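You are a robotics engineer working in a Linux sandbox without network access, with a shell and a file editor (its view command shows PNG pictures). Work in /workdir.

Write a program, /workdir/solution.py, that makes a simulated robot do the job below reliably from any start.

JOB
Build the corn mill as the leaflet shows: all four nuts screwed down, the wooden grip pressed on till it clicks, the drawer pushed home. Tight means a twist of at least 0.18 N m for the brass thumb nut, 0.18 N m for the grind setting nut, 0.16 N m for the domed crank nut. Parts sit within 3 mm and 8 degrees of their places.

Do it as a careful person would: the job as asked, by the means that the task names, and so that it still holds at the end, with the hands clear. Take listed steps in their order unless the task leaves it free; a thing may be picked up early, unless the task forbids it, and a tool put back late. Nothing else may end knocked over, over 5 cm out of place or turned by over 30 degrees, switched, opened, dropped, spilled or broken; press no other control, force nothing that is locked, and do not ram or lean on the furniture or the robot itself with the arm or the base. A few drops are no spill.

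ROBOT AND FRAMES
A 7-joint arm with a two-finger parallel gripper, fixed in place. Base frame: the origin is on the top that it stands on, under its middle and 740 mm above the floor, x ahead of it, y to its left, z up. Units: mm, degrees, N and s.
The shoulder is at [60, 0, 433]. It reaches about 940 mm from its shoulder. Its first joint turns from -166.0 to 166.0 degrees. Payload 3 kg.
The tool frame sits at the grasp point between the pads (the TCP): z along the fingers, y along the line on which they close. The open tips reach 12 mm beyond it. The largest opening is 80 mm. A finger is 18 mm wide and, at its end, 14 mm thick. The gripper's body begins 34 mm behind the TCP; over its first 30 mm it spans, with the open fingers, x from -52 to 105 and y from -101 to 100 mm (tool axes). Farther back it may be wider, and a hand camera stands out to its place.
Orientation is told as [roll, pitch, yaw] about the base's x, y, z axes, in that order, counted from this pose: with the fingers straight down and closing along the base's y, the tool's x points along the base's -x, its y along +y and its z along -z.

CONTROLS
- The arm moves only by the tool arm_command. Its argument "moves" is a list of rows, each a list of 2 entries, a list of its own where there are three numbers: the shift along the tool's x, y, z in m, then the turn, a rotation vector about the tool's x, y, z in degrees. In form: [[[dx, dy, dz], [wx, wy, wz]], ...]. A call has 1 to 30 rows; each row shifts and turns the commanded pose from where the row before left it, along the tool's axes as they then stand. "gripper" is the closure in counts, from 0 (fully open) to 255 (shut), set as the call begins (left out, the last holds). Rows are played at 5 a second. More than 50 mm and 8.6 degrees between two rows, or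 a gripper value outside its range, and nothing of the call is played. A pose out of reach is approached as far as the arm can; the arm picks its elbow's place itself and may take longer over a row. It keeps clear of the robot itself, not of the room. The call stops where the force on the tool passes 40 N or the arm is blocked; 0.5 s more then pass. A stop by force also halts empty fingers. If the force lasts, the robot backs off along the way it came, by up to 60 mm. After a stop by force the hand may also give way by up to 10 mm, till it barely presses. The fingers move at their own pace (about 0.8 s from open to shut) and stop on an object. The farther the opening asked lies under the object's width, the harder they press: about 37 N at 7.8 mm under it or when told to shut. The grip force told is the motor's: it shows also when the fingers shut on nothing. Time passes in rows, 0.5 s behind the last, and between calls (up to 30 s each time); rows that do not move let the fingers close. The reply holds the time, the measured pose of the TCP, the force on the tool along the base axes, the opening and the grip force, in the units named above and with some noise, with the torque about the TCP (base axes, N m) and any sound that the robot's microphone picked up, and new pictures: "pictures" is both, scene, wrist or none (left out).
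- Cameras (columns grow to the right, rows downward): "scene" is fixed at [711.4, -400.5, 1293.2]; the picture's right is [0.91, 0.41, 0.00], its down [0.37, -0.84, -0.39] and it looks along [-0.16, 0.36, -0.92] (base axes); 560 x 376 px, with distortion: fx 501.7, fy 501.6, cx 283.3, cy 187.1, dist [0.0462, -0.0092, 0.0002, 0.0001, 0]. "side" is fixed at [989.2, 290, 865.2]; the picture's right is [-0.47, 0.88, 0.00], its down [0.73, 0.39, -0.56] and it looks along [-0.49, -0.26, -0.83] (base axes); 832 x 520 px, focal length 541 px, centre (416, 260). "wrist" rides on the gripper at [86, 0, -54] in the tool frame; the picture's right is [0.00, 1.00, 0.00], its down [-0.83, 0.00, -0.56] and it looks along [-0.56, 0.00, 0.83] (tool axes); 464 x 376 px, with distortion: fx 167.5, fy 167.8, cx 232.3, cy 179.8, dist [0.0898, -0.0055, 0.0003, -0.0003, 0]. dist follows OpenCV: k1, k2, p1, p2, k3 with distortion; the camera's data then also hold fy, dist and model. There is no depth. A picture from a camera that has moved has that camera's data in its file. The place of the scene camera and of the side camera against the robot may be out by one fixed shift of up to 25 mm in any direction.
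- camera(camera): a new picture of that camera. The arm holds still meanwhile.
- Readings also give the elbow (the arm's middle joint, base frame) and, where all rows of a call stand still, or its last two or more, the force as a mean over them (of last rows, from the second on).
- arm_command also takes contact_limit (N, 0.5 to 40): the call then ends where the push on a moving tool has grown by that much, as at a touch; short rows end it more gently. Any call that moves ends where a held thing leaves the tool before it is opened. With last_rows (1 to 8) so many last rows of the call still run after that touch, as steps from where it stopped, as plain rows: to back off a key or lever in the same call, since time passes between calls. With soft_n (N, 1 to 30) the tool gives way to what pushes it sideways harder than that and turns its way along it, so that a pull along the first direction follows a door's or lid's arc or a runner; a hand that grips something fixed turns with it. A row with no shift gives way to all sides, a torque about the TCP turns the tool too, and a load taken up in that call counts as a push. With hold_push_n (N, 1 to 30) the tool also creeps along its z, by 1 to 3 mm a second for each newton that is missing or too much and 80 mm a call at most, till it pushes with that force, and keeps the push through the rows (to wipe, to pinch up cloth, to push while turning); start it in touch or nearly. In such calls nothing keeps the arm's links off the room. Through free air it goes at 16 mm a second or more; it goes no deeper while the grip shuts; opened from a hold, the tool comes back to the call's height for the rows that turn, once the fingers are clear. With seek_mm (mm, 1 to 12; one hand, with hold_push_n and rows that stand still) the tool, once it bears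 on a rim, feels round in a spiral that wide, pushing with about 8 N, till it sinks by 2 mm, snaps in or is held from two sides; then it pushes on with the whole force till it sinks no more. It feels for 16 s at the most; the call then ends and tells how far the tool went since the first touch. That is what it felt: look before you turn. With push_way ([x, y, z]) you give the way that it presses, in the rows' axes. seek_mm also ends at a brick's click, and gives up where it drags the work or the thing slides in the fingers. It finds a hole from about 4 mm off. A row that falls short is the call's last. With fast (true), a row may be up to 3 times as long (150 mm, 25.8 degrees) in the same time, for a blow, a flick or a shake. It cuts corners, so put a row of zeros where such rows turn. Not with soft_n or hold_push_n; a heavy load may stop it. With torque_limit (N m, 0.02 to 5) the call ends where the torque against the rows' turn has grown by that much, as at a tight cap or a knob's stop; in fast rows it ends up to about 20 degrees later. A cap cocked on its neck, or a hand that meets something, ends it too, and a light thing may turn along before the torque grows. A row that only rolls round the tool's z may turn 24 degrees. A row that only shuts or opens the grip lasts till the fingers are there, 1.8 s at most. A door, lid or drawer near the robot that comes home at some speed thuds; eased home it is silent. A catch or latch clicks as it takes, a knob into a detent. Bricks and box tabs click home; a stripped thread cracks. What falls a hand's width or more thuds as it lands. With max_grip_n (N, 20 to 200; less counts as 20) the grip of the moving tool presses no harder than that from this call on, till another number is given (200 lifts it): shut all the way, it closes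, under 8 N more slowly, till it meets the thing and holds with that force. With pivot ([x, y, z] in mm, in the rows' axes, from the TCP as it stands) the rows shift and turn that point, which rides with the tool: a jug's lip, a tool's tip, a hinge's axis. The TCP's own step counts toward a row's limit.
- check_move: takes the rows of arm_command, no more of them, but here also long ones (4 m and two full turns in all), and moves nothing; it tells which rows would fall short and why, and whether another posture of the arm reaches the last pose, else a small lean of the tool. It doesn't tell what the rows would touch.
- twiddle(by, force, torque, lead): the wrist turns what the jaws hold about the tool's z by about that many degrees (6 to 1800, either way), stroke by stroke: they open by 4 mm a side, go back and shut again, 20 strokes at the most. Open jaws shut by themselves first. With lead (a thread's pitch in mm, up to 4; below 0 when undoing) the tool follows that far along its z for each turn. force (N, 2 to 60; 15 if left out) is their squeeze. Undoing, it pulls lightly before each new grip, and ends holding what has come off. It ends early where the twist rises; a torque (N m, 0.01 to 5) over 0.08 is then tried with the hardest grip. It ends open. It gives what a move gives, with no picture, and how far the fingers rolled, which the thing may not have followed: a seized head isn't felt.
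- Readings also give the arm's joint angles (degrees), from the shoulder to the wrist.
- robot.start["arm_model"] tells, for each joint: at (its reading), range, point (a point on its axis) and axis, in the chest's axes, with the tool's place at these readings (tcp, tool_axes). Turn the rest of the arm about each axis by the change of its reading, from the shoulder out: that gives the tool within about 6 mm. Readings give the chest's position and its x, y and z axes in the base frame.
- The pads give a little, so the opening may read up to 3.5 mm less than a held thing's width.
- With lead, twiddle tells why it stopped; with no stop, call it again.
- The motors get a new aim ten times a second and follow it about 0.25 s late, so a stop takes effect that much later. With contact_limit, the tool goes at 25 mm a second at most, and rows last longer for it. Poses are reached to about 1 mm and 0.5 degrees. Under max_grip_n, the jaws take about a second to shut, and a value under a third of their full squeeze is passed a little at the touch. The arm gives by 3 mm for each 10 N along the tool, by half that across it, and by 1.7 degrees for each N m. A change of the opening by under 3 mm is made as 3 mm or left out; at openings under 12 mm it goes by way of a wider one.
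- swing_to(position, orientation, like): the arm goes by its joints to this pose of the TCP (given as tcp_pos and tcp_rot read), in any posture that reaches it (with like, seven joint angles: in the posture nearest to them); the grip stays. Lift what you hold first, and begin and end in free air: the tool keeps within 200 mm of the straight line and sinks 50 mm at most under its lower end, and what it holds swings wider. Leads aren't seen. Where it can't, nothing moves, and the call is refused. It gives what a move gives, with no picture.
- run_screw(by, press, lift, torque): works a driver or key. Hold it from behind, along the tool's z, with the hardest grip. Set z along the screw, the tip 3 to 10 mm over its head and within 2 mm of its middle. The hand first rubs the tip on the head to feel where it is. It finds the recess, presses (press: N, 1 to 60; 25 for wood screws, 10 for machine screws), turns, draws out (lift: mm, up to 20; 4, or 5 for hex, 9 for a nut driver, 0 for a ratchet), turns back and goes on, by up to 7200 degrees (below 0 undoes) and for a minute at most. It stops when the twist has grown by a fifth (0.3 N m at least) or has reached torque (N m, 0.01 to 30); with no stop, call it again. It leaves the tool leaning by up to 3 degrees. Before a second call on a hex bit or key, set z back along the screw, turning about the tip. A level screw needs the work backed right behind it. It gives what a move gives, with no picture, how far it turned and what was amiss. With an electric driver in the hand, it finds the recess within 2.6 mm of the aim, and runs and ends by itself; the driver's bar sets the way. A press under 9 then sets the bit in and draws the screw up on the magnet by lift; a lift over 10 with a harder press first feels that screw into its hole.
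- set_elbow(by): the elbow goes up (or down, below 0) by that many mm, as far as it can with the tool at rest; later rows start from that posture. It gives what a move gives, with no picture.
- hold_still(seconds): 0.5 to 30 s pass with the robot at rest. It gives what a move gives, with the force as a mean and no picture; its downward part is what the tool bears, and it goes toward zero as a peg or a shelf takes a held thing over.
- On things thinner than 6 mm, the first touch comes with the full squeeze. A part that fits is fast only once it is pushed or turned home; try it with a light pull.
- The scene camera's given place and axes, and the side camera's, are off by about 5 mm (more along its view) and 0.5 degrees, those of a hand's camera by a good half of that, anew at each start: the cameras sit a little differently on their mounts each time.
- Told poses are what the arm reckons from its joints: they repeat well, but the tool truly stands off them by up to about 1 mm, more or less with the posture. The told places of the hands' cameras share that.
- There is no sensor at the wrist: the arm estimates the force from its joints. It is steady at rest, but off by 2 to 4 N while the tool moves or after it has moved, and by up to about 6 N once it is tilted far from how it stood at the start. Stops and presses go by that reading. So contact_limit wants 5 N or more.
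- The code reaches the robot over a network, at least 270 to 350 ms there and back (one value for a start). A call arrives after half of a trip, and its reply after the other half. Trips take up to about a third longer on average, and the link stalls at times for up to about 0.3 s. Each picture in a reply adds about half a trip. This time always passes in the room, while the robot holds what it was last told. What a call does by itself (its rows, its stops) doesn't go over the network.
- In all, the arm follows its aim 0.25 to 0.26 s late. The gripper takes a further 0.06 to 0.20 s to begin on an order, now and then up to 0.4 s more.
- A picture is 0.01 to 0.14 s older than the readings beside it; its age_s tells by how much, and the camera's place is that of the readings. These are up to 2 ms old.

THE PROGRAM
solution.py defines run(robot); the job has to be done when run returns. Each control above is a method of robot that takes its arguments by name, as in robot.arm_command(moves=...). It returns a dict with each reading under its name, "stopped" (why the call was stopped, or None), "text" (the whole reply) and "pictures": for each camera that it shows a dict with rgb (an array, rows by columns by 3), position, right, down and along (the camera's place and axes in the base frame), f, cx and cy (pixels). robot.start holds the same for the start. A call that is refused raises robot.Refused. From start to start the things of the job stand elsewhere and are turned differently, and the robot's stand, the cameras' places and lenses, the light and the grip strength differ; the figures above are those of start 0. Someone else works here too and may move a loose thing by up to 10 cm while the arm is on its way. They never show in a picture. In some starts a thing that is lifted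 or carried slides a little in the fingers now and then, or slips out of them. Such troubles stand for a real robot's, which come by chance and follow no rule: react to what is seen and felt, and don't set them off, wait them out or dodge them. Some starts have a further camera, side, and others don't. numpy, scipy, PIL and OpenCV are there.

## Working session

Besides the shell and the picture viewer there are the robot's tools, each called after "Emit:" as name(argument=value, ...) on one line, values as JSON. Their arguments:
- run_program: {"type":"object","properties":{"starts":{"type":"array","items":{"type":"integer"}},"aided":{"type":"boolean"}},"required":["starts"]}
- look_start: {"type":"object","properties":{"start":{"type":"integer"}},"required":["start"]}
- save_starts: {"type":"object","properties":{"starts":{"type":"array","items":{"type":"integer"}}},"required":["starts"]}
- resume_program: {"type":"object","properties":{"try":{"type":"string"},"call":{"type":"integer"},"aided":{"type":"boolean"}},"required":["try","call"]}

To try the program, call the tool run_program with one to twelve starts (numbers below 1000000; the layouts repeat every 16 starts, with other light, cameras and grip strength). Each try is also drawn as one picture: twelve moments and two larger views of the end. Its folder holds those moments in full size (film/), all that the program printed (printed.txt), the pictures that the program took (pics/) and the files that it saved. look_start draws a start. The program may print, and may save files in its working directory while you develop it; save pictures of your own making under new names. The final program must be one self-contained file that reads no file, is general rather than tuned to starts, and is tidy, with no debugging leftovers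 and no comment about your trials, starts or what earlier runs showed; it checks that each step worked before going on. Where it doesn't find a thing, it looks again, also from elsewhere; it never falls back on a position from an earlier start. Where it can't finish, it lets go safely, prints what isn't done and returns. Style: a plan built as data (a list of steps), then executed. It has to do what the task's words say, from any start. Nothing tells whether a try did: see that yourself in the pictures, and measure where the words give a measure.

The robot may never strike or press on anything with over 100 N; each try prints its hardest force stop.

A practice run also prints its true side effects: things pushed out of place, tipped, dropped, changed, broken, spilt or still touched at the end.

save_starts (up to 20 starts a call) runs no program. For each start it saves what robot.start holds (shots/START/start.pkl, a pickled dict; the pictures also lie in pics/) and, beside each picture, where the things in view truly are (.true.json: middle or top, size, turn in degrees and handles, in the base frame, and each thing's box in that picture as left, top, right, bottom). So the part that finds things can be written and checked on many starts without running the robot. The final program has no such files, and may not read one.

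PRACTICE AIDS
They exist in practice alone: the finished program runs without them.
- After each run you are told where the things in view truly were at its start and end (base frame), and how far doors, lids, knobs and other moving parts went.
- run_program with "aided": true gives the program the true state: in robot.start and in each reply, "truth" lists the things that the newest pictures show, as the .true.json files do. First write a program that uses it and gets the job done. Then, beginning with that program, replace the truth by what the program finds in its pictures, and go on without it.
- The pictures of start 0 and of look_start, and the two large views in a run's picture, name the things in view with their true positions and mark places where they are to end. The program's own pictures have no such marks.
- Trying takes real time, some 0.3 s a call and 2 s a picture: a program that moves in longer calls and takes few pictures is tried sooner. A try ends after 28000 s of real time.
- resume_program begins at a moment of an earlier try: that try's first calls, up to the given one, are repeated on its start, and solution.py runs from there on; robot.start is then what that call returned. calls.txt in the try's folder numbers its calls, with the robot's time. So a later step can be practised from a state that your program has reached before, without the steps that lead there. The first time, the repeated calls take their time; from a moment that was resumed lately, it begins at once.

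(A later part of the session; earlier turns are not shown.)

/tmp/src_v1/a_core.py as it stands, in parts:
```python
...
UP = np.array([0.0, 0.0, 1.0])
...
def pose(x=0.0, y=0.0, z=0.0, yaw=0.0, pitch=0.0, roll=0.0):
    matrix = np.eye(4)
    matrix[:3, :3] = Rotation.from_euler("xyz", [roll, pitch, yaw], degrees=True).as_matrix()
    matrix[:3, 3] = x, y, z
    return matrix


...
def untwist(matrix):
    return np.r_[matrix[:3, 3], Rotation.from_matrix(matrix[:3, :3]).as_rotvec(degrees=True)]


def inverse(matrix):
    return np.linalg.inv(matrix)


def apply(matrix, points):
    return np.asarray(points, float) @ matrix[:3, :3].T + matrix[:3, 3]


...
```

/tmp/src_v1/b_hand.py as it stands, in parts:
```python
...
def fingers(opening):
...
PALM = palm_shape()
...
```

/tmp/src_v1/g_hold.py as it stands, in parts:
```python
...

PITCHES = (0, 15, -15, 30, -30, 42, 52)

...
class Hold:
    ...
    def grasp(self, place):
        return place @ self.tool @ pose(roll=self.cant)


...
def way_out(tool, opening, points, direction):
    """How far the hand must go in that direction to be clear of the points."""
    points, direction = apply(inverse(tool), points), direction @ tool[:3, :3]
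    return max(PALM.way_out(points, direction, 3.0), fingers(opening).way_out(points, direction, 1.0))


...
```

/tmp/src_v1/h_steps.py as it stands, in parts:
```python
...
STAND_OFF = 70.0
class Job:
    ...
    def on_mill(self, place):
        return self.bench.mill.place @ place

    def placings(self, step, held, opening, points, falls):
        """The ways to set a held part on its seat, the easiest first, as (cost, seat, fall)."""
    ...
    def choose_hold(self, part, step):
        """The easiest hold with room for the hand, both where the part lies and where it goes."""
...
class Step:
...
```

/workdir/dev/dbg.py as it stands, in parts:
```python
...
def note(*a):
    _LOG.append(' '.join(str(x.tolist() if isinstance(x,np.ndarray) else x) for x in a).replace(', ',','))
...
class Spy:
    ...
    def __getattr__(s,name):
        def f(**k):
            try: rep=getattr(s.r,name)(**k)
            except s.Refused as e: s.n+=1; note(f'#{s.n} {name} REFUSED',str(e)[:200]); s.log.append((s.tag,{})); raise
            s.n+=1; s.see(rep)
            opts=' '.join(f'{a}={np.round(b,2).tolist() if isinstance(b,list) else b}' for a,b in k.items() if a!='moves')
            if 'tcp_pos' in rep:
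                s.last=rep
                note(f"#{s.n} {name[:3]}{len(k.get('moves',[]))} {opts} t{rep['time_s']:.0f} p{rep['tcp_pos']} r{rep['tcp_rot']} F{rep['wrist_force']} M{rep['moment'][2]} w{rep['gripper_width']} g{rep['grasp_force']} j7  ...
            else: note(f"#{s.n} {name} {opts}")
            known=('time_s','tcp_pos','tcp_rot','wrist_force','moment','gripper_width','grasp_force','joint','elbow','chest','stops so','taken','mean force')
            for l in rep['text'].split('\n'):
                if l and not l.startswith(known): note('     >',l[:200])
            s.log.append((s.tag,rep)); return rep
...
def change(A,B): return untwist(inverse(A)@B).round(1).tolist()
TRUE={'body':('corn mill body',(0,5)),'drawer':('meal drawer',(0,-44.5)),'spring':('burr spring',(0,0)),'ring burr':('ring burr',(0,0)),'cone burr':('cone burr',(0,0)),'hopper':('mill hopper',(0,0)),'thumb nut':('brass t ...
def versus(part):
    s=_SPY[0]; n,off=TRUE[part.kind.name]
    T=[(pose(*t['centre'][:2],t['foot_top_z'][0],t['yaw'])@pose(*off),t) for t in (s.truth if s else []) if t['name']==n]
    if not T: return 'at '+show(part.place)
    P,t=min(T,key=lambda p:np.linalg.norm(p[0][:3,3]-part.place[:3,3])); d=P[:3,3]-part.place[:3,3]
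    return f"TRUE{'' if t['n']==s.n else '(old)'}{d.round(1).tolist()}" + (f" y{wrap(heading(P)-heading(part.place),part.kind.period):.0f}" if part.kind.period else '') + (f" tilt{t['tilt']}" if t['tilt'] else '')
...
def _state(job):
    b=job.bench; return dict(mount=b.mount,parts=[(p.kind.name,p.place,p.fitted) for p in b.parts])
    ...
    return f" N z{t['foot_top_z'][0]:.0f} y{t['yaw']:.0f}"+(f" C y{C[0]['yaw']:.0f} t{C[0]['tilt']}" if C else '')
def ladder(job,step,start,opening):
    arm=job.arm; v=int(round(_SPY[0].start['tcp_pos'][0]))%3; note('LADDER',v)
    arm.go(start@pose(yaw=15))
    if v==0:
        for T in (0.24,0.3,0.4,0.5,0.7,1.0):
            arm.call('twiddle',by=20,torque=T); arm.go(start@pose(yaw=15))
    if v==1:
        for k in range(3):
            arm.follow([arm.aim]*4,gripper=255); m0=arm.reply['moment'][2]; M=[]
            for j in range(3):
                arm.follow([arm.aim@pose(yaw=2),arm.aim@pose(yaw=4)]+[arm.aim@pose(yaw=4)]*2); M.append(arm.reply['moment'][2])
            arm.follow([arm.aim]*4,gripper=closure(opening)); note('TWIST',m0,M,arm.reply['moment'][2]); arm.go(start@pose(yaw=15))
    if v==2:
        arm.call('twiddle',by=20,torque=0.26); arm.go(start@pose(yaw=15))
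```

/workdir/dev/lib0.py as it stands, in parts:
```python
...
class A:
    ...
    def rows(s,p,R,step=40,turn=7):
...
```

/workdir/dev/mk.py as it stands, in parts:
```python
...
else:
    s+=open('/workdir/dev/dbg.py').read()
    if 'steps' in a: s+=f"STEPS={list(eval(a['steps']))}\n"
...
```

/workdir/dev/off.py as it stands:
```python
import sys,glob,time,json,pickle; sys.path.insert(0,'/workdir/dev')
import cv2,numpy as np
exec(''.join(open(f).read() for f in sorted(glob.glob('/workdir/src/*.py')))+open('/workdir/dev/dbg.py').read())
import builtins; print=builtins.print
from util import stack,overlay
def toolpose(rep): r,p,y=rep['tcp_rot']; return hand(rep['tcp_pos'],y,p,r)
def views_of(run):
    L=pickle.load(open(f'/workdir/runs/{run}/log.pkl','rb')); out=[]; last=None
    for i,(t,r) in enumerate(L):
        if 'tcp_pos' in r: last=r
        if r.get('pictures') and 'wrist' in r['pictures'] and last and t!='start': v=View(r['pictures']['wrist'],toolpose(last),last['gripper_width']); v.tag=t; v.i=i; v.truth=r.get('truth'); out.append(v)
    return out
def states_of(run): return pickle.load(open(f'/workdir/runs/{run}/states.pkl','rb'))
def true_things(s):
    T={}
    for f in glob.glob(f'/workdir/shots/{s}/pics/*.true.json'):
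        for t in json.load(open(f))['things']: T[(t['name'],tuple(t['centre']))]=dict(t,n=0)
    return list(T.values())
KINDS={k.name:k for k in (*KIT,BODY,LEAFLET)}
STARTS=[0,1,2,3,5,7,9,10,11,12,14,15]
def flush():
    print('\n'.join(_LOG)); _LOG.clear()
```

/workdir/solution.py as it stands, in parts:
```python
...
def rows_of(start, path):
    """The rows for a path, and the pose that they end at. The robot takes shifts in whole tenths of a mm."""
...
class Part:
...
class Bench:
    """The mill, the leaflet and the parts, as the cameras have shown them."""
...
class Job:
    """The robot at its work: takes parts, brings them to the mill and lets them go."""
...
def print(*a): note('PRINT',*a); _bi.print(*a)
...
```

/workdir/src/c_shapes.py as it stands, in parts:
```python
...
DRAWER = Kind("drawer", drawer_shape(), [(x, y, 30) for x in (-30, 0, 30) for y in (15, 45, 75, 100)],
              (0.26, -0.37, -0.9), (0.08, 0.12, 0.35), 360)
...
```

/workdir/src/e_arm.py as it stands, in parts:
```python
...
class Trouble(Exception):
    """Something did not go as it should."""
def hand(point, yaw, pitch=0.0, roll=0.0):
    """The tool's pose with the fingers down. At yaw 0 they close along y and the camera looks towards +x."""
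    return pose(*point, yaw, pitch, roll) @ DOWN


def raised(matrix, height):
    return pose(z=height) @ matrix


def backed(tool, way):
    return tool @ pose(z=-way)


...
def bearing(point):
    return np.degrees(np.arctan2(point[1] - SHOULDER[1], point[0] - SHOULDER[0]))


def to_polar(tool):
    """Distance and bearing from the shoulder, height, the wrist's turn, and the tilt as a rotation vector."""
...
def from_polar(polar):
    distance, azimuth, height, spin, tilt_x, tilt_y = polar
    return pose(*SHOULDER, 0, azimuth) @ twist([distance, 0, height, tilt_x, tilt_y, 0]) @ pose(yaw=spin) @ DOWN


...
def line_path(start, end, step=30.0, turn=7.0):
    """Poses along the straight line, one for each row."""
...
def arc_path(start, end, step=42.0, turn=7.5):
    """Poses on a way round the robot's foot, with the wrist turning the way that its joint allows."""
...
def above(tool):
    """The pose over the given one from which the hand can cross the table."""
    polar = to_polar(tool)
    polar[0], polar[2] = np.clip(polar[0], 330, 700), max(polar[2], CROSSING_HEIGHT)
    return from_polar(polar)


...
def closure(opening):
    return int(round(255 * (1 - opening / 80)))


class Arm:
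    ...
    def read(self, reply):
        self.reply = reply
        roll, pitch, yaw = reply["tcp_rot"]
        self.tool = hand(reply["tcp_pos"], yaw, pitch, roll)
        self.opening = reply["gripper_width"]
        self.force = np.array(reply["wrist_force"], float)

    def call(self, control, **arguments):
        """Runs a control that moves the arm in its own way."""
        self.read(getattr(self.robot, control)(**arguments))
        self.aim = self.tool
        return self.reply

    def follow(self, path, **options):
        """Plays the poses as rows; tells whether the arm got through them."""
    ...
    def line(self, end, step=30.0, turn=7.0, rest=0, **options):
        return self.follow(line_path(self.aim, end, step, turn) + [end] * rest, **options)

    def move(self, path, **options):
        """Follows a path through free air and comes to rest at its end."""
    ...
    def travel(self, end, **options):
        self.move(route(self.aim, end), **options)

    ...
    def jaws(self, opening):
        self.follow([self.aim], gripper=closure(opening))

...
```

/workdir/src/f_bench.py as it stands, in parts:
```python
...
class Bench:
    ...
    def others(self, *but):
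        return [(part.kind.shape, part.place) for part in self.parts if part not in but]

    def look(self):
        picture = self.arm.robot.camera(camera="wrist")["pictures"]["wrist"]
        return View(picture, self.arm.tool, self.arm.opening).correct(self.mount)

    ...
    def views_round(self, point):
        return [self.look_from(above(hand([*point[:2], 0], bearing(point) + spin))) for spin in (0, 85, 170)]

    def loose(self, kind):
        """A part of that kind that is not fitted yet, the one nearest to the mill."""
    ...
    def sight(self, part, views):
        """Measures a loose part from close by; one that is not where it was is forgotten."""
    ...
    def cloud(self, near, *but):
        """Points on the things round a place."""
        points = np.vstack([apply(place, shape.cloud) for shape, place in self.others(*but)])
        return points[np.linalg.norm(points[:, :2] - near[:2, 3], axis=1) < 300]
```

```bash
cd /workdir && cp -r src /tmp/src_v2 && cat >> src/g_hold.py <<'E'


def carry_path(start, end, opening, shape, held, points):
    """The way that takes a held thing from one pose to just over another, no higher than it need be."""
    path, heights = [start, *arc_path(start, end, 10, 2.5)], []
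    points = points[points[:, 2] > CARRY_HEIGHT - LEEWAY]
    for tool in path:
        tool = raised(tool, CARRY_HEIGHT - apply(tool @ held, shape.corners)[:, 2].min())
        heights.append(tool[2, 3] + max(body.way_out(apply(inverse(there), points), UP @ there[:3, :3], LEEWAY)
                                        for body, there in ((PALM, tool), (fingers(opening), tool), (shape, tool @ held))))
    heights = np.minimum(np.maximum.accumulate(heights), np.maximum.accumulate(heights[::-1])[::-1])
    apart = np.abs(np.subtract.outer(*2 * [np.arange(len(path))]))
    heights = (heights - 20 * np.maximum(apart - 1, 0)).max(axis=1)
    path = [raised(tool, height - tool[2, 3]) for tool, height in zip(path, heights)]
    return line_path(start, path[0], 40) + thinned(path)


def thinned(path):
    """The poses of a fine path that make long rows."""
    kept = path[:1]
    for tool, following in zip(path, path[1:]):
        step = untwist(inverse(kept[-1]) @ following)
        if np.linalg.norm(step[:3]) > 46 or np.linalg.norm(step[3:]) > 8:
            kept.append(tool)
    return kept[1:] + path[-1:]
E
sed -i 's/^PITCHES = (0, 15, -15, 30, -30, 42, 52)/PITCHES = (0, 15, -15, 30, -30, 42, 52)\nCARRY_HEIGHT = 66.0  # clears all that stands loose on the table\nLEEWAY = 16.0/' src/g_hold.py
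cat > dev/x4.py <<'E'

import random
def unwind(job):
    arm=job.arm; J=arm.reply['joint angles']
    if abs(J[2])<60: return
    p=to_polar(arm.aim); p[0]=np.clip(p[0],480,600); p[2]=380; p[3]=45; p[4:]=0
    arm.move(line_path(arm.aim,raised(arm.aim,380-arm.aim[2,3]))); arm.move(arc_path(arm.aim,from_polar(p)))
    r=arm.reply
    try: arm.call('swing_to',position=r['tcp_pos'],orientation=r['tcp_rot'],like=[p[1],0,0,125,0,35,-45])
    except arm.robot.Refused as e: note('refused',e)
    note('UNWOUND',J,arm.reply['joint angles'])
def take(job,step):
    arm, bench, part = job.arm, job.bench, job.bench.loose(step.kind)
    hold, views = job.choose_hold(part, step), []
    for go, way in ((arm.travel, STAND_OFF), (arm.go, 32)):
        go(backed(hold.grasp(part.place), way), gripper=0 if way == STAND_OFF else closure(hold.opening))
        views.append(bench.look()); bench.sight(part, views)
    if not arm.line(hold.grasp(part.place), 4, rest=1, contact_limit=8): raise Trouble('met')
    arm.jaws(0); held=inverse(hold.tool)
    seat=job.placings(step,held,hold.opening,bench.cloud(job.on_mill(step.seat),part),{})[0][1]
    if step.kind is DRAWER: seat=pose(0,-100)@seat
    pts=np.vstack([apply(pl,sh.cloud) for sh,pl in bench.others(part)])
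    t=_time.process_time(); path=carry_path(arm.aim,job.on_mill(seat)@hold.tool,hold.opening,part.kind.shape,held,pts)
    note('PATH',round(_time.process_time()-t,2),[tuple(int(x) for x in (P@held)[:3,3]) for P in path])
    return part,hold,path
def drops(job,step,numbers):
    arm,bench=job.arm,job.bench; rnd=random.Random(int(abs(_SPY[0].start['tcp_pos'][1])*10)); S=_SPY[0]
    for n in numbers:
        st=_FULL[n]; S.tag='drop '+st.kind.name
        try:
            unwind(job)
            part,hold,path=take(job,st)
        except Trouble as e:
            note('SKIP',e); arm.follow([arm.aim]*3,gripper=closure(45)); arm.line(backed(arm.aim,50)); arm.go(above(arm.aim)); continue
        k=rnd.randrange(0,len(path)-1)
        if k: arm.follow(path[:k])
        arm.follow(path[k:k+4],gripper=closure(hold.width+20))
        note('DROPPED',st.kind.name,k,len(path),(path[min(k+1,len(path)-1)]@inverse(hold.tool))[:3,3].round())
        bench.parts.remove(part); near=arm.tool[:3,3]; arm.go(above(arm.aim)); S.states[100+S.n]=(S.n,_state(job))
        S.tag='round '+st.kind.name
        try:
            bench.views_round(near); arm.robot.camera(camera='scene')
            name=TRUE[st.kind.name][0]; T=[t for t in S.truth if t['name']==name and t['n']>=S.n-2]
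            T=[t for t in T if not any(p.kind is st.kind and np.linalg.norm(p.place[:2,3]-t['centre'][:2])<5 for p in bench.parts)]
            note('LIES',[(t['centre'],t['tilt'],t['yaw'],t['foot_top_z']) for t in T])
            S.tag='close '+st.kind.name
            for t in T[:1]:
                c=t['centre']; inner=np.linalg.norm(np.subtract(c[:2],bench.mill.place[:2,3]))<170
                for spin in (0,90):
                    arm.travel(hand([c[0],c[1],200 if inner else 110],bearing(c)+spin)); bench.look()
        except Trouble as e: note('SKIP',e)
        arm.go(above(arm.aim))
def twist_test(job,step,start,opening):
    arm=job.arm; start=start@pose(yaw=20); arm.go(start); S=_SPY[0]
    def stroke(op,lim,rate):
        path=[start]*3+[start@pose(yaw=a) for a in np.arange(rate,61,rate)]
        ok=arm.follow(line_path(arm.aim,start)+path,gripper=closure(op),torque_limit=lim); a=change(start,arm.tool)[5]
        arm.jaws(opening); arm.go(start); return round(a) if not ok else '-'
    note('FREE',[(l,stroke(opening,l,6)) for l in (.06,.09,.12,.15)])
    for rate in (6,3):
        note('SLIP',rate,[(l,stroke(0,l,rate)) for l in (.2,.25,.3,.35,.4,.5,.6)])
    for T in (.2,.3):
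        arm.call('twiddle',by=40,torque=T,force=60); arm.go(start)
    arm.follow([arm.aim]*4,gripper=255); P=arm.aim
    for d in (1,2,4,6,8):
        arm.follow([P@pose(z=d)]*3); note('AXIAL',d,round(arm.tool[2,3]-P[2,3],1),arm.force)
    arm.jaws(opening); arm.go(start); arm.follow([arm.aim]*4,gripper=255); P=arm.aim
    for l in (6,10,14,18):
        arm.line(P@pose(z=-4),2,contact_limit=l); note('PULL',l,round(arm.tool[2,3]-P[2,3],1),arm.force); arm.jaws(opening); arm.go(P); arm.follow([arm.aim]*4,gripper=255)
    arm.jaws(opening); arm.go(start@pose(yaw=60))
    for l in (.15,.2,.25,.3,.4):
        P=start@pose(yaw=60); ok=arm.follow([P]*4+[P@pose(yaw=-a) for a in range(3,31,3)],gripper=255,torque_limit=l); note('UNDO',l,ok); arm.jaws(opening); arm.go(P)
ladder=twist_test
_FULL+= [Step('dropsA',lambda j,s:drops(j,s,(1,3,4,5,6))),Step('dropsB',lambda j,s:drops(j,s,(7,11,13,14,17,9))),Step('dropsC',lambda j,s:drops(j,s,(3,4,5,13,17)))]
E
python3 - <<'E'
import re
p='/workdir/dev/dbg.py'; s=open(p).read()
s=s[:s.index('def ladder')]+"def ladder(*a): pass\n"; open(p,'w').write(s)
E
ls shots; python3 dev/mk.py extra=x4.py by='{5:[0,14,15],7:[0,6,7,8],4:[0,14,15],0:[0,19],1:[0,19],2:[0,21],3:[0,21],9:[0,6,20],11:[0,6,20],12:[0,6,20],14:[0,6,20],15:[0,21]}'
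```

```text
0
1
10
11
12
13
14
15
2
3
4
5
6
7
8
9
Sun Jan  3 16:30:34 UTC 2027
1471 lines
```

```bash
cd /workdir && tail -3 solution.py | cut -c1-200 && grep -n "BY_START=" solution.py | cut -c1-200 && cat > dev/t12.py <<'E'
exec(open('/workdir/dev/off.py').read())
class FakeArm:
    aim=hand((500,0,260),0)
    def reaches(s,p): return True
run=sys.argv[1]; st=states_of(run)
for i in (1,3,4,5,6,7,9,11,13,14,17):
    job=Job.__new__(Job); job.arm=FakeArm(); b=job.bench=Bench(job.arm); step=_FULL[i]
    b.parts=[Part(KINDS[n],p,f) for n,p,f in st[i][1]['parts']]; b.mill=b.parts[0]
    part=b.loose(step.kind); hold=job.choose_hold(part,step); held=inverse(hold.tool)
    seat=job.placings(step,held,hold.opening,b.cloud(job.on_mill(step.seat),part),{})[0][1]
    if step.kind is DRAWER: seat=pose(0,-100)@seat
    pts=np.vstack([apply(pl,sh.cloud) for sh,pl in b.others(part)]); t=time.time()
    path=carry_path(hold.grasp(part.place),job.on_mill(seat)@hold.tool,hold.opening,part.kind.shape,held,pts)
    rows,_=rows_of(hold.grasp(part.place),path)
    print(step.kind.name,round(time.time()-t,2),len(path),round(max(np.linalg.norm(r[0]) for r in rows)*1e3),round(max(np.linalg.norm(r[1]) for r in rows),1),[tuple(int(x) for x in (inverse(b.mill.place)@P@held)[:3,3]) for P in path][::2],round((path[-1]@held)[2,3]))
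E
python3 dev/t12.py 017_start23
```

```text
        P=start@pose(yaw=60); ok=arm.follow([P]*4+[P@pose(yaw=-a) for a in range(3,31,3)],gripper=255,torque_limit=l); note('UNDO',l,ok); arm.jaws(opening); arm.go(P)
ladder=twist_test
_FULL+= [Step('dropsA',lambda j,s:drops(j,s,(1,3,4,5,6))),Step('dropsB',lambda j,s:drops(j,s,(7,11,13,14,17,9))),Step('dropsC',lambda j,s:drops(j,s,(3,4,5,13,17)))]
1382:BY_START={}
1397:BY_START={(484.9, 21.4, 322.7): [0, 14, 15], (417.7, -294.4, 308.0): [0, 6, 7, 8], (460.2, -153.5, 319.3): [0, 14, 15], (517.3, 213.6, 298.1): [0, 19], (342.4, -318.7, 353.8): [0, 19], (107.1, -3
drawer 0.37 11 39 2.4 [(-348, -164, 53), (-309, -172, 80), (-230, -187, 77), (-150, -200, 73), (-70, -209, 69), (0, -215, 66)] 66
spring 0.27 9 45 0.3 [(170, -131, 37), (139, -114, 67), (95, -85, 128), (45, -46, 185), (0, 0, 207)] 207
ring burr 0.32 11 46 7.5 [(-211, -158, 36), (-185, -130, 66), (-130, -81, 96), (-81, -45, 142), (-37, -18, 207), (0, 0, 207)] 207
cone burr 0.28 9 44 0.3 [(179, -15, 37), (154, -10, 80), (103, -4, 140), (52, 0, 187), (0, 0, 207)] 207
hopper 0.45 10 46 1.0 [(-264, 4, 40), (-227, 6, 80), (-172, 9, 140), (-117, 9, 207), (-26, 3, 207)] 202
thumb nut 0.36 8 46 0.3 [(243, -133, 37), (208, -113, 66), (142, -63, 92), (94, -13, 140)] 141
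thumb nut 0.61 15 46 0.1 [(314, -138, 37), (277, -131, 66), (205, -112, 66), (133, -91, 92), (89, -75, 147), (28, -51, 194), (-32, -25, 168), (-83, 0, 158)] 158
grind nut 0.42 10 43 0.3 [(249, -28, 37), (209, -19, 66), (151, -8, 101), (93, -1, 141), (42, 0, 207)] 207
crank 0.79 17 42 6.9 [(189, -197, 42), (170, -191, 66), (134, -174, 66), (101, -153, 66), (72, -127, 114), (50, -100, 159), (30, -70, 185), (11, -30, 207), (0, 0, 207)] 207
domed nut 0.72 9 45 5.7 [(-201, -82, 35), (-167, -63, 79), (-112, -36, 132), (-56, -15, 160), (0, 0, 205)] 206
wooden grip 1.16 13 44 4.0 [(320, -35, 37), (282, -14, 66), (204, 24, 66), (131, 55, 80), (74, 78, 124), (41, 90, 195), (0, 104, 210)] 211
```

Emit:
run_program(starts=[5,7,4,0,1,2,3,9,11,12,14,15], aided=true)

```text
start 5: the program ran to its end; ended at 100 s after 67 calls; force stops 0; side effects: none; picture: runs/018_start5/film.png
truly, at the start (base frame, mm): corn mill body middle [574.0, -125.0, 96.0], turned -177.0 degrees; meal drawer middle [907.0, 13.0, 31.0], turned -177.0 degrees; burr spring middle [412.0, -17.0, 16.0], turned 180.0 degrees; ring burr middle [781.0, 30.0, 20.0], turned -177.0 degrees; cone burr middle [412.0, -132.0, 35.0], turned 180.0 degrees; mill hopper middle [859.0, -121.0, 35.0], turned -177.0 degrees; mill crank middle [339.0, 49.0, 32.0], turned 180.0 degrees; brass thumb nut middle [342.0, -16.0, 16.0], turned 180.0 degrees; brass thumb nut middle [272.0, -16.0, 16.0], turned 180.0 degrees; grind setting nut middle [342.0, -121.0, 16.0], turned 180.0 degrees; domed crank nut middle [785.0, -40.0, 19.0], turned -177.0 degrees; wooden crank grip middle [272.0, -121.0, 27.0], turned 180.0 degrees; mill crank board middle [342.0, -51.0, 9.0], turned 180.0 degrees; corn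 mill leaflet middle [549.0, -349.0, 133.0], turned 180.0 degrees
truly, at the end (base frame, mm): corn mill body middle [574.0, -125.0, 96.0], turned -177.0 degrees; meal drawer middle [907.0, 13.0, 31.0], turned -177.0 degrees; burr spring middle [412.0, -17.0, 16.0], turned 180.0 degrees; ring burr middle [781.0, 30.0, 20.0], turned -177.0 degrees; cone burr middle [412.0, -132.0, 35.0], turned 180.0 degrees; mill hopper middle [859.0, -121.0, 35.0], turned -177.0 degrees; mill crank middle [339.0, 49.0, 32.0], turned 180.0 degrees; brass thumb nut middle [342.0, -16.0, 16.0], turned 180.0 degrees; brass thumb nut middle [272.0, -16.0, 16.0], turned 180.0 degrees; grind setting nut middle [342.0, -121.0, 16.0], turned 180.0 degrees; domed crank nut middle [785.0, -40.0, 19.0], turned -177.0 degrees; wooden crank grip middle [272.0, -121.0, 27.0], turned 180.0 degrees; green hose plug middle [136.0, -169.0, 16.0], turned -75.0 degrees; green hose plug middle [98.0, -169.0, 16.0], turned -99.0 degrees; red hose plug middle [58.0, -169.0, 16.0], turned -80.0 degrees; red hose plug middle [20.0, -170.0, 16.0], turned -99.0 degrees
set the domed nut on the spindle: the domed nut is no longer where it was
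set the domed nut on the spindle: the domed nut is no longer where it was
! set the domed nut on the spindle Trouble('the arm did not get there (out of reach)')

start 7: the program ran to its end; ended at 522 s after 214 calls; force stops 0; side effects: none; picture: runs/018_start7/film.png
truly, at the start (base frame, mm): corn mill body middle [589.0, -146.0, 96.0], turned -178.0 degrees; meal drawer middle [918.0, -19.0, 31.0], turned 176.0 degrees; burr spring middle [412.0, -26.0, 16.0], turned 179.0 degrees; ring burr middle [795.0, 13.0, 20.0], turned 176.0 degrees; cone burr middle [410.0, -140.0, 35.0], turned 179.0 degrees; mill hopper middle [854.0, -146.0, 35.0], turned 176.0 degrees; mill crank middle [340.0, 41.0, 32.0], turned 179.0 degrees; brass thumb nut middle [342.0, -24.0, 16.0], turned 179.0 degrees; brass thumb nut middle [272.0, -22.0, 16.0], turned 179.0 degrees; grind setting nut middle [340.0, -129.0, 16.0], turned 179.0 degrees; domed crank nut middle [790.0, -57.0, 19.0], turned 176.0 degrees; wooden crank grip middle [270.0, -127.0, 27.0], turned 179.0 degrees; corn mill leaflet middle [631.0, -376.0, 133.0], turned -178.0 degrees; mill crank board middle [342.0, -59.0, 9.0], turned 179.0 degrees; green hose plug middle [131.0, -180.0, 16.0], turned -77.0 degrees; green hose middle [110.0, -318.0, 12.0]
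truly, at the end (base frame, mm): corn mill body middle [588.0, -145.0, 96.0], turned -178.0 degrees; meal drawer middle [918.0, -19.0, 31.0], turned 176.0 degrees; burr spring middle [412.0, -26.0, 16.0], turned 179.0 degrees; ring burr middle [795.0, 13.0, 20.0], turned 176.0 degrees; cone burr middle [410.0, -140.0, 35.0], turned 179.0 degrees; mill hopper middle [588.0, -151.0, 125.0], turned -178.0 degrees; mill crank middle [340.0, 41.0, 32.0], turned 179.0 degrees; brass thumb nut middle [505.0, -153.0, 117.0], turned 161.0 degrees; brass thumb nut middle [272.0, -22.0, 16.0], turned 179.0 degrees; grind setting nut middle [340.0, -129.0, 16.0], turned 179.0 degrees; domed crank nut middle [790.0, -57.0, 19.0], turned 176.0 degrees; wooden crank grip middle [270.0, -127.0, 27.0], turned 179.0 degrees; mill crank board middle [342.0, -59.0, 9.0], turned 179.0 degrees; corn mill leaflet middle [631.0, -376.0, 133.0], turned -178.0 degrees; green hose plug middle [131.0, -180.0, 16.0], turned -77.0 degrees
screw the first thumb nut down: the fingers met something on the way to the thumb nut

start 4: the program ran to its end; ended at 421 s after 163 calls; force stops 0; side effects: none; picture: runs/018_start4/film.png
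truly, at the start (base frame, mm): corn mill body middle [575.0, -122.0, 96.0], turned -175.0 degrees; meal drawer middle [895.0, -40.0, 31.0], turned 177.0 degrees; burr spring middle [389.0, -35.0, 16.0], turned 178.0 degrees; ring burr middle [772.0, -10.0, 20.0], turned 177.0 degrees; cone burr middle [386.0, -150.0, 35.0], turned 178.0 degrees; mill hopper middle [833.0, -169.0, 35.0], turned 177.0 degrees; mill crank middle [318.0, 32.0, 32.0], turned 178.0 degrees; brass thumb nut middle [319.0, -33.0, 16.0], turned 178.0 degrees; brass thumb nut middle [249.0, -31.0, 16.0], turned 178.0 degrees; grind setting nut middle [316.0, -138.0, 16.0], turned 178.0 degrees; domed crank nut middle [768.0, -80.0, 19.0], turned 177.0 degrees; wooden crank grip middle [246.0, -136.0, 27.0], turned 178.0 degrees; mill crank board middle [318.0, -68.0, 9.0], turned 178.0 degrees; corn mill leaflet middle [615.0, -380.0, 133.0], turned -179.0 degrees
truly, at the end (base frame, mm): corn mill body middle [575.0, -123.0, 96.0], turned -175.0 degrees; meal drawer middle [895.0, -40.0, 31.0], turned 177.0 degrees; burr spring middle [389.0, -35.0, 16.0], turned 178.0 degrees; ring burr middle [772.0, -10.0, 20.0], turned 177.0 degrees; cone burr middle [386.0, -150.0, 35.0], turned 178.0 degrees; mill hopper middle [833.0, -169.0, 35.0], turned 177.0 degrees; mill crank middle [318.0, 32.0, 32.0], turned 178.0 degrees; brass thumb nut middle [319.0, -33.0, 16.0], turned 178.0 degrees; brass thumb nut middle [249.0, -31.0, 16.0], turned 178.0 degrees; grind setting nut middle [316.0, -138.0, 16.0], turned 178.0 degrees; domed crank nut middle [576.0, -128.0, 190.0], turned 21.0 degrees; wooden crank grip middle [246.0, -136.0, 27.0], turned 178.0 degrees; corn mill leaflet middle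 [615.0, -380.0, 133.0], turned -179.0 degrees; mill hopper board middle [837.0, -99.0, 7.0], turned 177.0 degrees; mill crank board middle [318.0, -68.0, 9.0], turned 178.0 degrees

start 0: the program ran to its end; ended at 295 s after 133 calls; force stops 0; side effects: none; picture: runs/018_start0/film.png
truly, at the start (base frame, mm): corn mill body middle [528.0, -86.0, 96.0], turned -165.0 degrees; meal drawer middle [835.0, 38.0, 31.0], turned -177.0 degrees; burr spring middle [332.0, -8.0, 16.0], turned -176.0 degrees; ring burr middle [709.0, 55.0, 20.0], turned -177.0 degrees; cone burr middle [341.0, -122.0, 35.0], turned -176.0 degrees; mill hopper middle [787.0, -96.0, 35.0], turned -177.0 degrees; mill crank middle [254.0, 51.0, 32.0], turned -176.0 degrees; brass thumb nut middle [262.0, -13.0, 16.0], turned -176.0 degrees; brass thumb nut middle [193.0, -19.0, 16.0], turned -176.0 degrees; grind setting nut middle [271.0, -118.0, 16.0], turned -176.0 degrees; domed crank nut middle [713.0, -15.0, 19.0], turned -177.0 degrees; wooden crank grip middle [201.0, -123.0, 27.0], turned -176.0 degrees
truly, at the end (base frame, mm): corn mill body middle [528.0, -86.0, 96.0], turned -165.0 degrees; meal drawer middle [818.0, 39.0, 31.0], turned -177.0 degrees; burr spring middle [332.0, -7.0, 16.0], turned -174.0 degrees; ring burr middle [735.0, 14.0, 34.0], turned 26.0 degrees; cone burr middle [513.0, -98.0, 118.0], turned -173.0 degrees; mill hopper middle [748.0, -90.0, 35.0], turned -172.0 degrees; mill crank middle [254.0, 51.0, 32.0], turned -176.0 degrees; brass thumb nut middle [262.0, -13.0, 16.0], turned -176.0 degrees; brass thumb nut middle [193.0, -19.0, 16.0], turned -176.0 degrees; grind setting nut middle [271.0, -118.0,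 16.0], turned -176.0 degrees; domed crank nut middle [765.0, -32.0, 20.0], turned -72.0 degrees; wooden crank grip middle [201.0, -123.0, 27.0], turned -176.0 degrees; mill hopper board middle [784.0, -26.0, 7.0], turned -177.0 degrees; corn mill leaflet middle [580.0, -315.0, 133.0], turned 180.0 degrees; black hose plug middle [1011.0, -116.0, 16.0], turned -122.0 degrees; black hose plug middle [1049.0, -113.0, 16.0], turned -49.0 degrees

start 1: the program ran to its end; ended at 296 s after 135 calls; force stops 0; side effects: none; picture: runs/018_start1/film.png
truly, at the start (base frame, mm): corn mill body middle [603.0, -89.0, 96.0], turned -169.0 degrees; meal drawer middle [919.0, 18.0, 31.0], turned -180.0 degrees; burr spring middle [415.0, 3.0, 16.0], turned -179.0 degrees; ring burr middle [794.0, 40.0, 20.0], turned -180.0 degrees; cone burr middle [418.0, -111.0, 35.0], turned -179.0 degrees; mill hopper middle [864.0, -114.0, 35.0], turned -180.0 degrees; mill crank middle [340.0, 67.0, 32.0], turned -179.0 degrees; brass thumb nut middle [345.0, 2.0, 16.0], turned -179.0 degrees; brass thumb nut middle [275.0, 0.0, 16.0], turned -179.0 degrees; grind setting nut middle [348.0, -103.0, 16.0], turned -179.0 degrees; domed crank nut middle [794.0, -30.0, 19.0], turned -180.0 degrees; wooden crank grip middle [278.0, -105.0, 27.0], turned -179.0 degrees; corn mill leaflet middle [567.0, -315.0, 133.0], turned -178.0 degrees; green hose middle [127.0, -303.0, 12.0]; green hose plug middle [142.0, -165.0, 16.0], turned -75.0 degrees; green hose plug middle [104.0, -166.0, 16.0], turned -98.0 degrees
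truly, at the end (base frame, mm): corn mill body middle [603.0, -89.0, 96.0], turned -169.0 degrees; meal drawer middle [680.0, 75.0, 28.0], turned -169.0 degrees; burr spring middle [512.0, -12.0, 8.0], turned -166.0 degrees; ring burr middle [792.0, 38.0, 20.0], turned -176.0 degrees; cone burr middle [413.0, -112.0, 21.0], turned 71.0 degrees; mill hopper middle [794.0, -109.0, 69.0], turned -178.0 degrees; mill crank middle [340.0, 67.0, 32.0], turned -179.0 degrees; brass thumb nut middle [345.0, 2.0, 16.0], turned -179.0 degrees; brass thumb nut middle [275.0, 0.0, 16.0], turned -179.0 degrees; grind setting nut middle [348.0, -103.0, 16.0], turned -179.0 degrees; domed crank nut middle [794.0, -30.0, 19.0], turned -180.0 degrees; wooden crank grip middle [278.0, -105.0, 27.0], turned -179.0 degrees; mill hopper board middle [864.0, -44.0, 7.0], turned -180.0 degrees; corn mill leaflet middle [567.0, -315.0, 133.0], turned -178.0 degrees; black hose plug middle [1087.0, -140.0, 16.0], turned -125.0 degrees

start 2: the program ran to its end; ended at 289 s after 148 calls; force stops 0; side effects: none; picture: runs/018_start2/film.png
truly, at the start (base frame, mm): corn mill body middle [223.0, -488.0, 96.0], turned 138.0 degrees; meal drawer middle [539.0, -621.0, 31.0], turned 141.0 degrees; burr spring middle [191.0, -274.0, 16.0], turned 133.0 degrees; ring burr middle [457.0, -524.0, 20.0], turned 141.0 degrees; cone burr middle [107.0, -352.0, 35.0], turned 133.0 degrees; mill hopper middle [413.0, -689.0, 35.0], turned 141.0 degrees; mill crank middle [188.0, -175.0, 32.0], turned 133.0 degrees; brass thumb nut middle [143.0, -222.0, 16.0], turned 133.0 degrees; brass thumb nut middle [95.0, -171.0, 16.0], turned 133.0 degrees; grind setting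 nut middle [66.0, -294.0, 16.0], turned 133.0 degrees; domed crank nut middle [412.0, -579.0, 19.0], turned 141.0 degrees; wooden crank grip middle [19.0, -243.0, 27.0], turned 133.0 degrees; mill crank board middle [118.0, -246.0, 9.0], turned 133.0 degrees; corn mill leaflet middle [88.0, -655.0, 133.0], turned 133.0 degrees
truly, at the end (base frame, mm): corn mill body middle [223.0, -488.0, 96.0], turned 138.0 degrees; meal drawer middle [539.0, -621.0, 31.0], turned 141.0 degrees; burr spring middle [220.0, -439.0, 88.0], turned -172.0 degrees; ring burr middle [297.0, -511.0, 104.0], turned 99.0 degrees; cone burr middle [173.0, -452.0, 111.0], turned 116.0 degrees; mill hopper middle [413.0, -689.0, 35.0], turned 141.0 degrees; mill crank middle [210.0, -264.0, 22.0], turned 150.0 degrees; brass thumb nut middle [143.0, -222.0, 16.0], turned 133.0 degrees; brass thumb nut middle [95.0, -171.0, 16.0], turned 133.0 degrees; grind setting nut middle [66.0, -294.0, 16.0], turned 133.0 degrees; domed crank nut middle [412.0, -579.0, 19.0], turned 141.0 degrees; wooden crank grip middle [36.0, -352.0, 27.0], turned 139.0 degrees; mill crank board middle [118.0, -246.0, 9.0], turned 133.0 degrees; green hose plug middle [-108.0, -176.0, 16.0], turned -123.0 degrees; corn mill leaflet middle [88.0, -655.0, 133.0], turned 133.0 degrees; green hose plug middle [-134.0, -148.0, 16.0], turned -147.0 degrees

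start 3: the program ran to its end; ended at 360 s after 179 calls; force stops 0; side effects: none; picture: runs/018_start3/film.png
truly, at the start (base frame, mm): corn mill body middle [211.0, -475.0, 96.0], turned 132.0 degrees; meal drawer middle [547.0, -658.0, 31.0], turned 119.0 degrees; burr spring middle [196.0, -267.0, 16.0], turned 134.0 degrees; ring burr middle [507.0, -537.0, 20.0], turned 119.0 degrees; cone burr middle [113.0, -347.0, 35.0], turned 134.0 degrees; mill hopper middle [405.0, -674.0, 35.0], turned 119.0 degrees; mill crank middle [193.0, -169.0, 32.0], turned 134.0 degrees; brass thumb nut middle [148.0, -217.0, 16.0], turned 134.0 degrees; brass thumb nut middle [100.0, -166.0, 16.0], turned 134.0 degrees; grind setting nut middle [72.0, -289.0, 16.0], turned 134.0 degrees; domed crank nut middle [446.0, -571.0, 19.0], turned 119.0 degrees; wooden crank grip middle [23.0, -238.0, 27.0], turned 134.0 degrees; mill crank board middle [122.0, -241.0, 9.0], turned 134.0 degrees; corn mill leaflet middle [103.0, -660.0, 133.0], turned 135.0 degrees
truly, at the end (base frame, mm): corn mill body middle [211.0, -475.0, 96.0], turned 132.0 degrees; meal drawer middle [547.0, -658.0, 31.0], turned 119.0 degrees; burr spring middle [211.0, -443.0, 100.0], turned 140.0 degrees; ring burr middle [488.0, -540.0, 20.0], turned 119.0 degrees; cone burr middle [121.0, -350.0, 21.0], turned -123.0 degrees; mill hopper middle [405.0, -674.0, 35.0], turned 119.0 degrees; mill crank middle [305.0, -338.0, 12.0], turned -65.0 degrees; brass thumb nut middle [148.0, -217.0, 16.0], turned 134.0 degrees; brass thumb nut middle [100.0, -166.0, 16.0], turned 134.0 degrees; grind setting nut middle [72.0, -289.0, 16.0], turned 134.0 degrees; domed crank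 nut middle [446.0, -571.0, 19.0], turned 119.0 degrees; wooden crank grip middle [90.0, -484.0, 19.0], turned 165.0 degrees; corn mill leaflet middle [103.0, -660.0, 133.0], turned 135.0 degrees; mill crank board middle [122.0, -241.0, 9.0], turned 134.0 degrees
dropsC: row 1 steps farther than a row can; nothing moved

start 9: the program ran to its end; ended at 378 s after 178 calls; force stops 0; side effects: none; picture: runs/018_start9/film.png
truly, at the start (base frame, mm): corn mill body middle [582.0, -116.0, 96.0], turned -171.0 degrees; meal drawer middle [910.0, -29.0, 31.0], turned 176.0 degrees; burr spring middle [411.0, -22.0, 16.0], turned 179.0 degrees; ring burr middle [787.0, 3.0, 20.0], turned 176.0 degrees; cone burr middle [410.0, -137.0, 35.0], turned 179.0 degrees; mill hopper middle [846.0, -157.0, 35.0], turned 176.0 degrees; mill crank middle [339.0, 44.0, 32.0], turned 179.0 degrees; brass thumb nut middle [341.0, -21.0, 16.0], turned 179.0 degrees; brass thumb nut middle [271.0, -20.0, 16.0], turned 179.0 degrees; grind setting nut middle [340.0, -126.0, 16.0], turned 179.0 degrees; domed crank nut middle [782.0, -67.0, 19.0], turned 176.0 degrees; wooden crank grip middle [270.0, -125.0, 27.0], turned 179.0 degrees; corn mill leaflet middle [556.0, -363.0, 133.0], turned 174.0 degrees; mill crank board middle [341.0, -56.0, 9.0], turned 179.0 degrees
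truly, at the end (base frame, mm): corn mill body middle [582.0, -116.0, 96.0], turned -171.0 degrees; meal drawer middle [910.0, -29.0, 31.0], turned 176.0 degrees; burr spring middle [411.0, -22.0, 16.0], turned 179.0 degrees; ring burr middle [787.0, 3.0, 20.0], turned 176.0 degrees; cone burr middle [410.0, -137.0, 35.0], turned 179.0 degrees; mill hopper middle [583.0, -121.0, 125.0], turned -171.0 degrees; mill crank middle [453.0, -32.0, 22.0], turned -136.0 degrees; brass thumb nut middle [378.0, -23.0, 21.0], turned -157.0 degrees; brass thumb nut middle [408.0, -44.0, 16.0], turned -179.0 degrees; grind setting nut middle [502.0, -134.0, 117.0], turned 27.0 degrees; domed crank nut middle [652.0, -100.0, 122.0], turned 66.0 degrees; wooden crank grip middle [392.0, -176.0, 27.0], turned -178.0 degrees; mill crank board middle [341.0, -56.0, 9.0], turned 179.0 degrees; green hose plug middle [131.0, -179.0, 16.0], turned -77.0 degrees; corn mill leaflet middle [556.0, -363.0, 133.0], turned 174.0 degrees; green hose plug middle [93.0, -179.0, 16.0], turned -101.0 degrees

start 11: the program ran to its end; ended at 389 s after 179 calls; force stops 0; side effects: none; picture: runs/018_start11/film.png
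truly, at the start (base frame, mm): corn mill body middle [596.0, -126.0, 96.0], turned 177.0 degrees; meal drawer middle [902.0, -5.0, 31.0], turned -180.0 degrees; burr spring middle [402.0, -34.0, 16.0], turned -180.0 degrees; ring burr middle [777.0, 17.0, 20.0], turned -180.0 degrees; cone burr middle [402.0, -149.0, 35.0], turned -180.0 degrees; mill hopper middle [847.0, -137.0, 35.0], turned -180.0 degrees; mill crank middle [328.0, 31.0, 32.0], turned -180.0 degrees; brass thumb nut middle [332.0, -34.0, 16.0], turned -180.0 degrees; brass thumb nut middle [262.0, -35.0, 16.0], turned -180.0 degrees; grind setting nut middle [332.0, -139.0, 16.0], turned -180.0 degrees; domed crank nut middle [777.0, -53.0, 19.0], turned -180.0 degrees; wooden crank grip middle [262.0, -140.0, 27.0], turned -180.0 degrees; mill crank board middle [332.0, -69.0, 9.0], turned -180.0 degrees
truly, at the end (base frame, mm): corn mill body middle [596.0, -126.0, 96.0], turned 177.0 degrees; meal drawer middle [902.0, -5.0, 31.0], turned -180.0 degrees; burr spring middle [402.0, -34.0, 16.0], turned -180.0 degrees; ring burr middle [777.0, 17.0, 20.0], turned -180.0 degrees; cone burr middle [402.0, -149.0, 35.0], turned -180.0 degrees; mill hopper middle [597.0, -130.0, 125.0], turned 177.0 degrees; mill crank middle [519.0, 22.0, 14.0], turned -133.0 degrees; brass thumb nut middle [476.0, -100.0, 8.0], turned 177.0 degrees; brass thumb nut middle [598.0, -114.0, 119.0], turned -179.0 degrees; grind setting nut middle [331.0, -139.0, 16.0], turned -180.0 degrees; domed crank nut middle [770.0, -107.0, 20.0], turned 113.0 degrees; wooden crank grip middle [407.0, -198.0, 27.0], turned -168.0 degrees; mill crank board middle [332.0, -69.0, 9.0], turned -180.0 degrees; corn mill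 leaflet middle [633.0, -379.0, 133.0], turned -172.0 degrees

start 12: the program ran to its end; ended at 378 s after 186 calls; force stops 0; side effects: none; picture: runs/018_start12/film.png
truly, at the start (base frame, mm): corn mill body middle [262.0, -520.0, 96.0], turned 147.0 degrees; meal drawer middle [552.0, -688.0, 31.0], turned 131.0 degrees; burr spring middle [205.0, -327.0, 16.0], turned 132.0 degrees; ring burr middle [488.0, -578.0, 20.0], turned 131.0 degrees; cone burr middle [119.0, -403.0, 35.0], turned 132.0 degrees; mill hopper middle [417.0, -733.0, 35.0], turned 131.0 degrees; mill crank middle [205.0, -229.0, 32.0], turned 132.0 degrees; brass thumb nut middle [158.0, -274.0, 16.0], turned 132.0 degrees; brass thumb nut middle [112.0, -222.0, 16.0], turned 132.0 degrees; grind setting nut middle [80.0, -344.0, 16.0], turned 132.0 degrees; domed crank nut middle [435.0, -624.0, 19.0], turned 131.0 degrees; wooden crank grip middle [33.0, -292.0, 27.0], turned 132.0 degrees; green hose middle [-215.0, -304.0, 12.0]; corn mill leaflet middle [112.0, -713.0, 133.0], turned 127.0 degrees
truly, at the end (base frame, mm): corn mill body middle [262.0, -520.0, 96.0], turned 147.0 degrees; meal drawer middle [552.0, -688.0, 31.0], turned 131.0 degrees; burr spring middle [205.0, -327.0, 16.0], turned 132.0 degrees; ring burr middle [488.0, -578.0, 20.0], turned 131.0 degrees; cone burr middle [119.0, -403.0, 35.0], turned 132.0 degrees; mill hopper middle [260.0, -523.0, 125.0], turned 147.0 degrees; mill crank middle [205.0, -227.0, 32.0], turned 132.0 degrees; brass thumb nut middle [161.0, -291.0, 16.0], turned 131.0 degrees; brass thumb nut middle [116.0, -231.0, 16.0], turned 135.0 degrees; grind setting nut middle [98.0, -372.0, 16.0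], turned 136.0 degrees; domed crank nut middle [505.0, -618.0, 20.0], turned 42.0 degrees; wooden crank grip middle [52.0, -367.0, 27.0], turned 137.0 degrees; mill crank board middle [132.0, -298.0, 9.0], turned 132.0 degrees

start 14: the program ran to its end; ended at 373 s after 179 calls; force stops 0; side effects: none; picture: runs/018_start14/film.png
truly, at the start (base frame, mm): corn mill body middle [555.0, -104.0, 96.0], turned 180.0 degrees; meal drawer middle [883.0, 20.0, 31.0], turned 180.0 degrees; burr spring middle [374.0, -27.0, 16.0], turned -175.0 degrees; ring burr middle [758.0, 43.0, 20.0], turned 180.0 degrees; cone burr middle [384.0, -142.0, 35.0], turned -175.0 degrees; mill hopper middle [828.0, -112.0, 35.0], turned 180.0 degrees; mill crank middle [296.0, 32.0, 32.0], turned -175.0 degrees; brass thumb nut middle [305.0, -33.0, 16.0], turned -175.0 degrees; brass thumb nut middle [235.0, -38.0, 16.0], turned -175.0 degrees; grind setting nut middle [313.0, -137.0, 16.0], turned -175.0 degrees; domed crank nut middle [758.0, -27.0, 19.0], turned 180.0 degrees; wooden crank grip middle [243.0, -143.0, 27.0], turned -175.0 degrees; corn mill leaflet middle [559.0, -334.0, 133.0], turned -176.0 degrees; green hose middle [103.0, -349.0, 12.0]; green hose plug middle [110.0, -210.0, 16.0], turned -71.0 degrees; green hose plug middle [72.0, -213.0, 16.0], turned -95.0 degrees
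truly, at the end (base frame, mm): corn mill body middle [555.0, -104.0, 96.0], turned 180.0 degrees; meal drawer middle [883.0, 20.0, 31.0], turned 180.0 degrees; burr spring middle [374.0, -27.0, 16.0], turned -175.0 degrees; ring burr middle [758.0, 43.0, 20.0], turned 180.0 degrees; cone burr middle [384.0, -142.0, 35.0], turned -175.0 degrees; mill hopper middle [554.0, -109.0, 125.0], turned -180.0 degrees; mill crank middle [400.0, -11.0, 22.0], turned -96.0 degrees; brass thumb nut middle [356.0, -64.0, 16.0], turned 170.0 degrees; brass thumb nut middle [478.0, -84.0, 88.0], turned -175.0 degrees; grind setting nut middle [433.0, -137.0, 13.0], turned -173.0 degrees; domed crank nut middle [530.0, 19.0, 12.0], turned 144.0 degrees; wooden crank grip middle [282.0, -161.0, 27.0], turned -171.0 degrees; mill crank board middle [307.0, -68.0, 9.0], turned -175.0 degrees; corn mill leaflet middle [559.0, -334.0, 133.0], turned -176.0 degrees; green hose plug middle [110.0, -210.0, 16.0], turned -71.0 degrees

start 15: the program ran to its end; ended at 307 s after 142 calls; force stops 0; side effects: none; picture: runs/018_start15/film.png
truly, at the start (base frame, mm): corn mill body middle [574.0, -208.0, 96.0], turned -175.0 degrees; meal drawer middle [896.0, -93.0, 31.0], turned 177.0 degrees; burr spring middle [395.0, -69.0, 16.0], turned 176.0 degrees; ring burr middle [772.0, -63.0, 20.0], turned 177.0 degrees; cone burr middle [387.0, -184.0, 35.0], turned 176.0 degrees; mill hopper middle [834.0, -221.0, 35.0], turned 177.0 degrees; mill crank middle [326.0, 0.0, 32.0], turned 176.0 degrees; brass thumb nut middle [325.0, -65.0, 16.0], turned 176.0 degrees; brass thumb nut middle [255.0, -60.0, 16.0], turned 176.0 degrees; grind setting nut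 middle [318.0, -170.0, 16.0], turned 176.0 degrees; domed crank nut middle [768.0, -133.0, 19.0], turned 177.0 degrees; wooden crank grip middle [248.0, -165.0, 27.0], turned 176.0 degrees; mill crank board middle [323.0, -100.0, 9.0], turned 176.0 degrees
truly, at the end (base frame, mm): corn mill body middle [574.0, -208.0, 96.0], turned -175.0 degrees; meal drawer middle [896.0, -93.0, 31.0], turned 177.0 degrees; burr spring middle [520.0, -157.0, 88.0], turned 180.0 degrees; ring burr middle [642.0, -167.0, 92.0], turned 152.0 degrees; cone burr middle [467.0, -210.0, 28.0], turned -155.0 degrees; mill hopper middle [834.0, -221.0, 35.0], turned 177.0 degrees; mill crank middle [462.0, -112.0, 19.0], turned -134.0 degrees; brass thumb nut middle [325.0, -65.0, 16.0], turned 176.0 degrees; brass thumb nut middle [255.0, -60.0, 16.0], turned 176.0 degrees; grind setting nut middle [318.0, -170.0, 16.0], turned 176.0 degrees; domed crank nut middle [768.0, -133.0, 19.0], turned 177.0 degrees; wooden crank grip middle [330.0, -275.0, 13.0], turned 127.0 degrees; corn mill leaflet middle [547.0, -421.0, 133.0], turned 179.0 degrees; mill crank board middle [323.0, -100.0, 9.0], turned 176.0 degrees; green hose plug middle [107.0, -211.0, 16.0], turned -80.0 degrees; green hose middle [80.0, -348.0, 12.0]
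```

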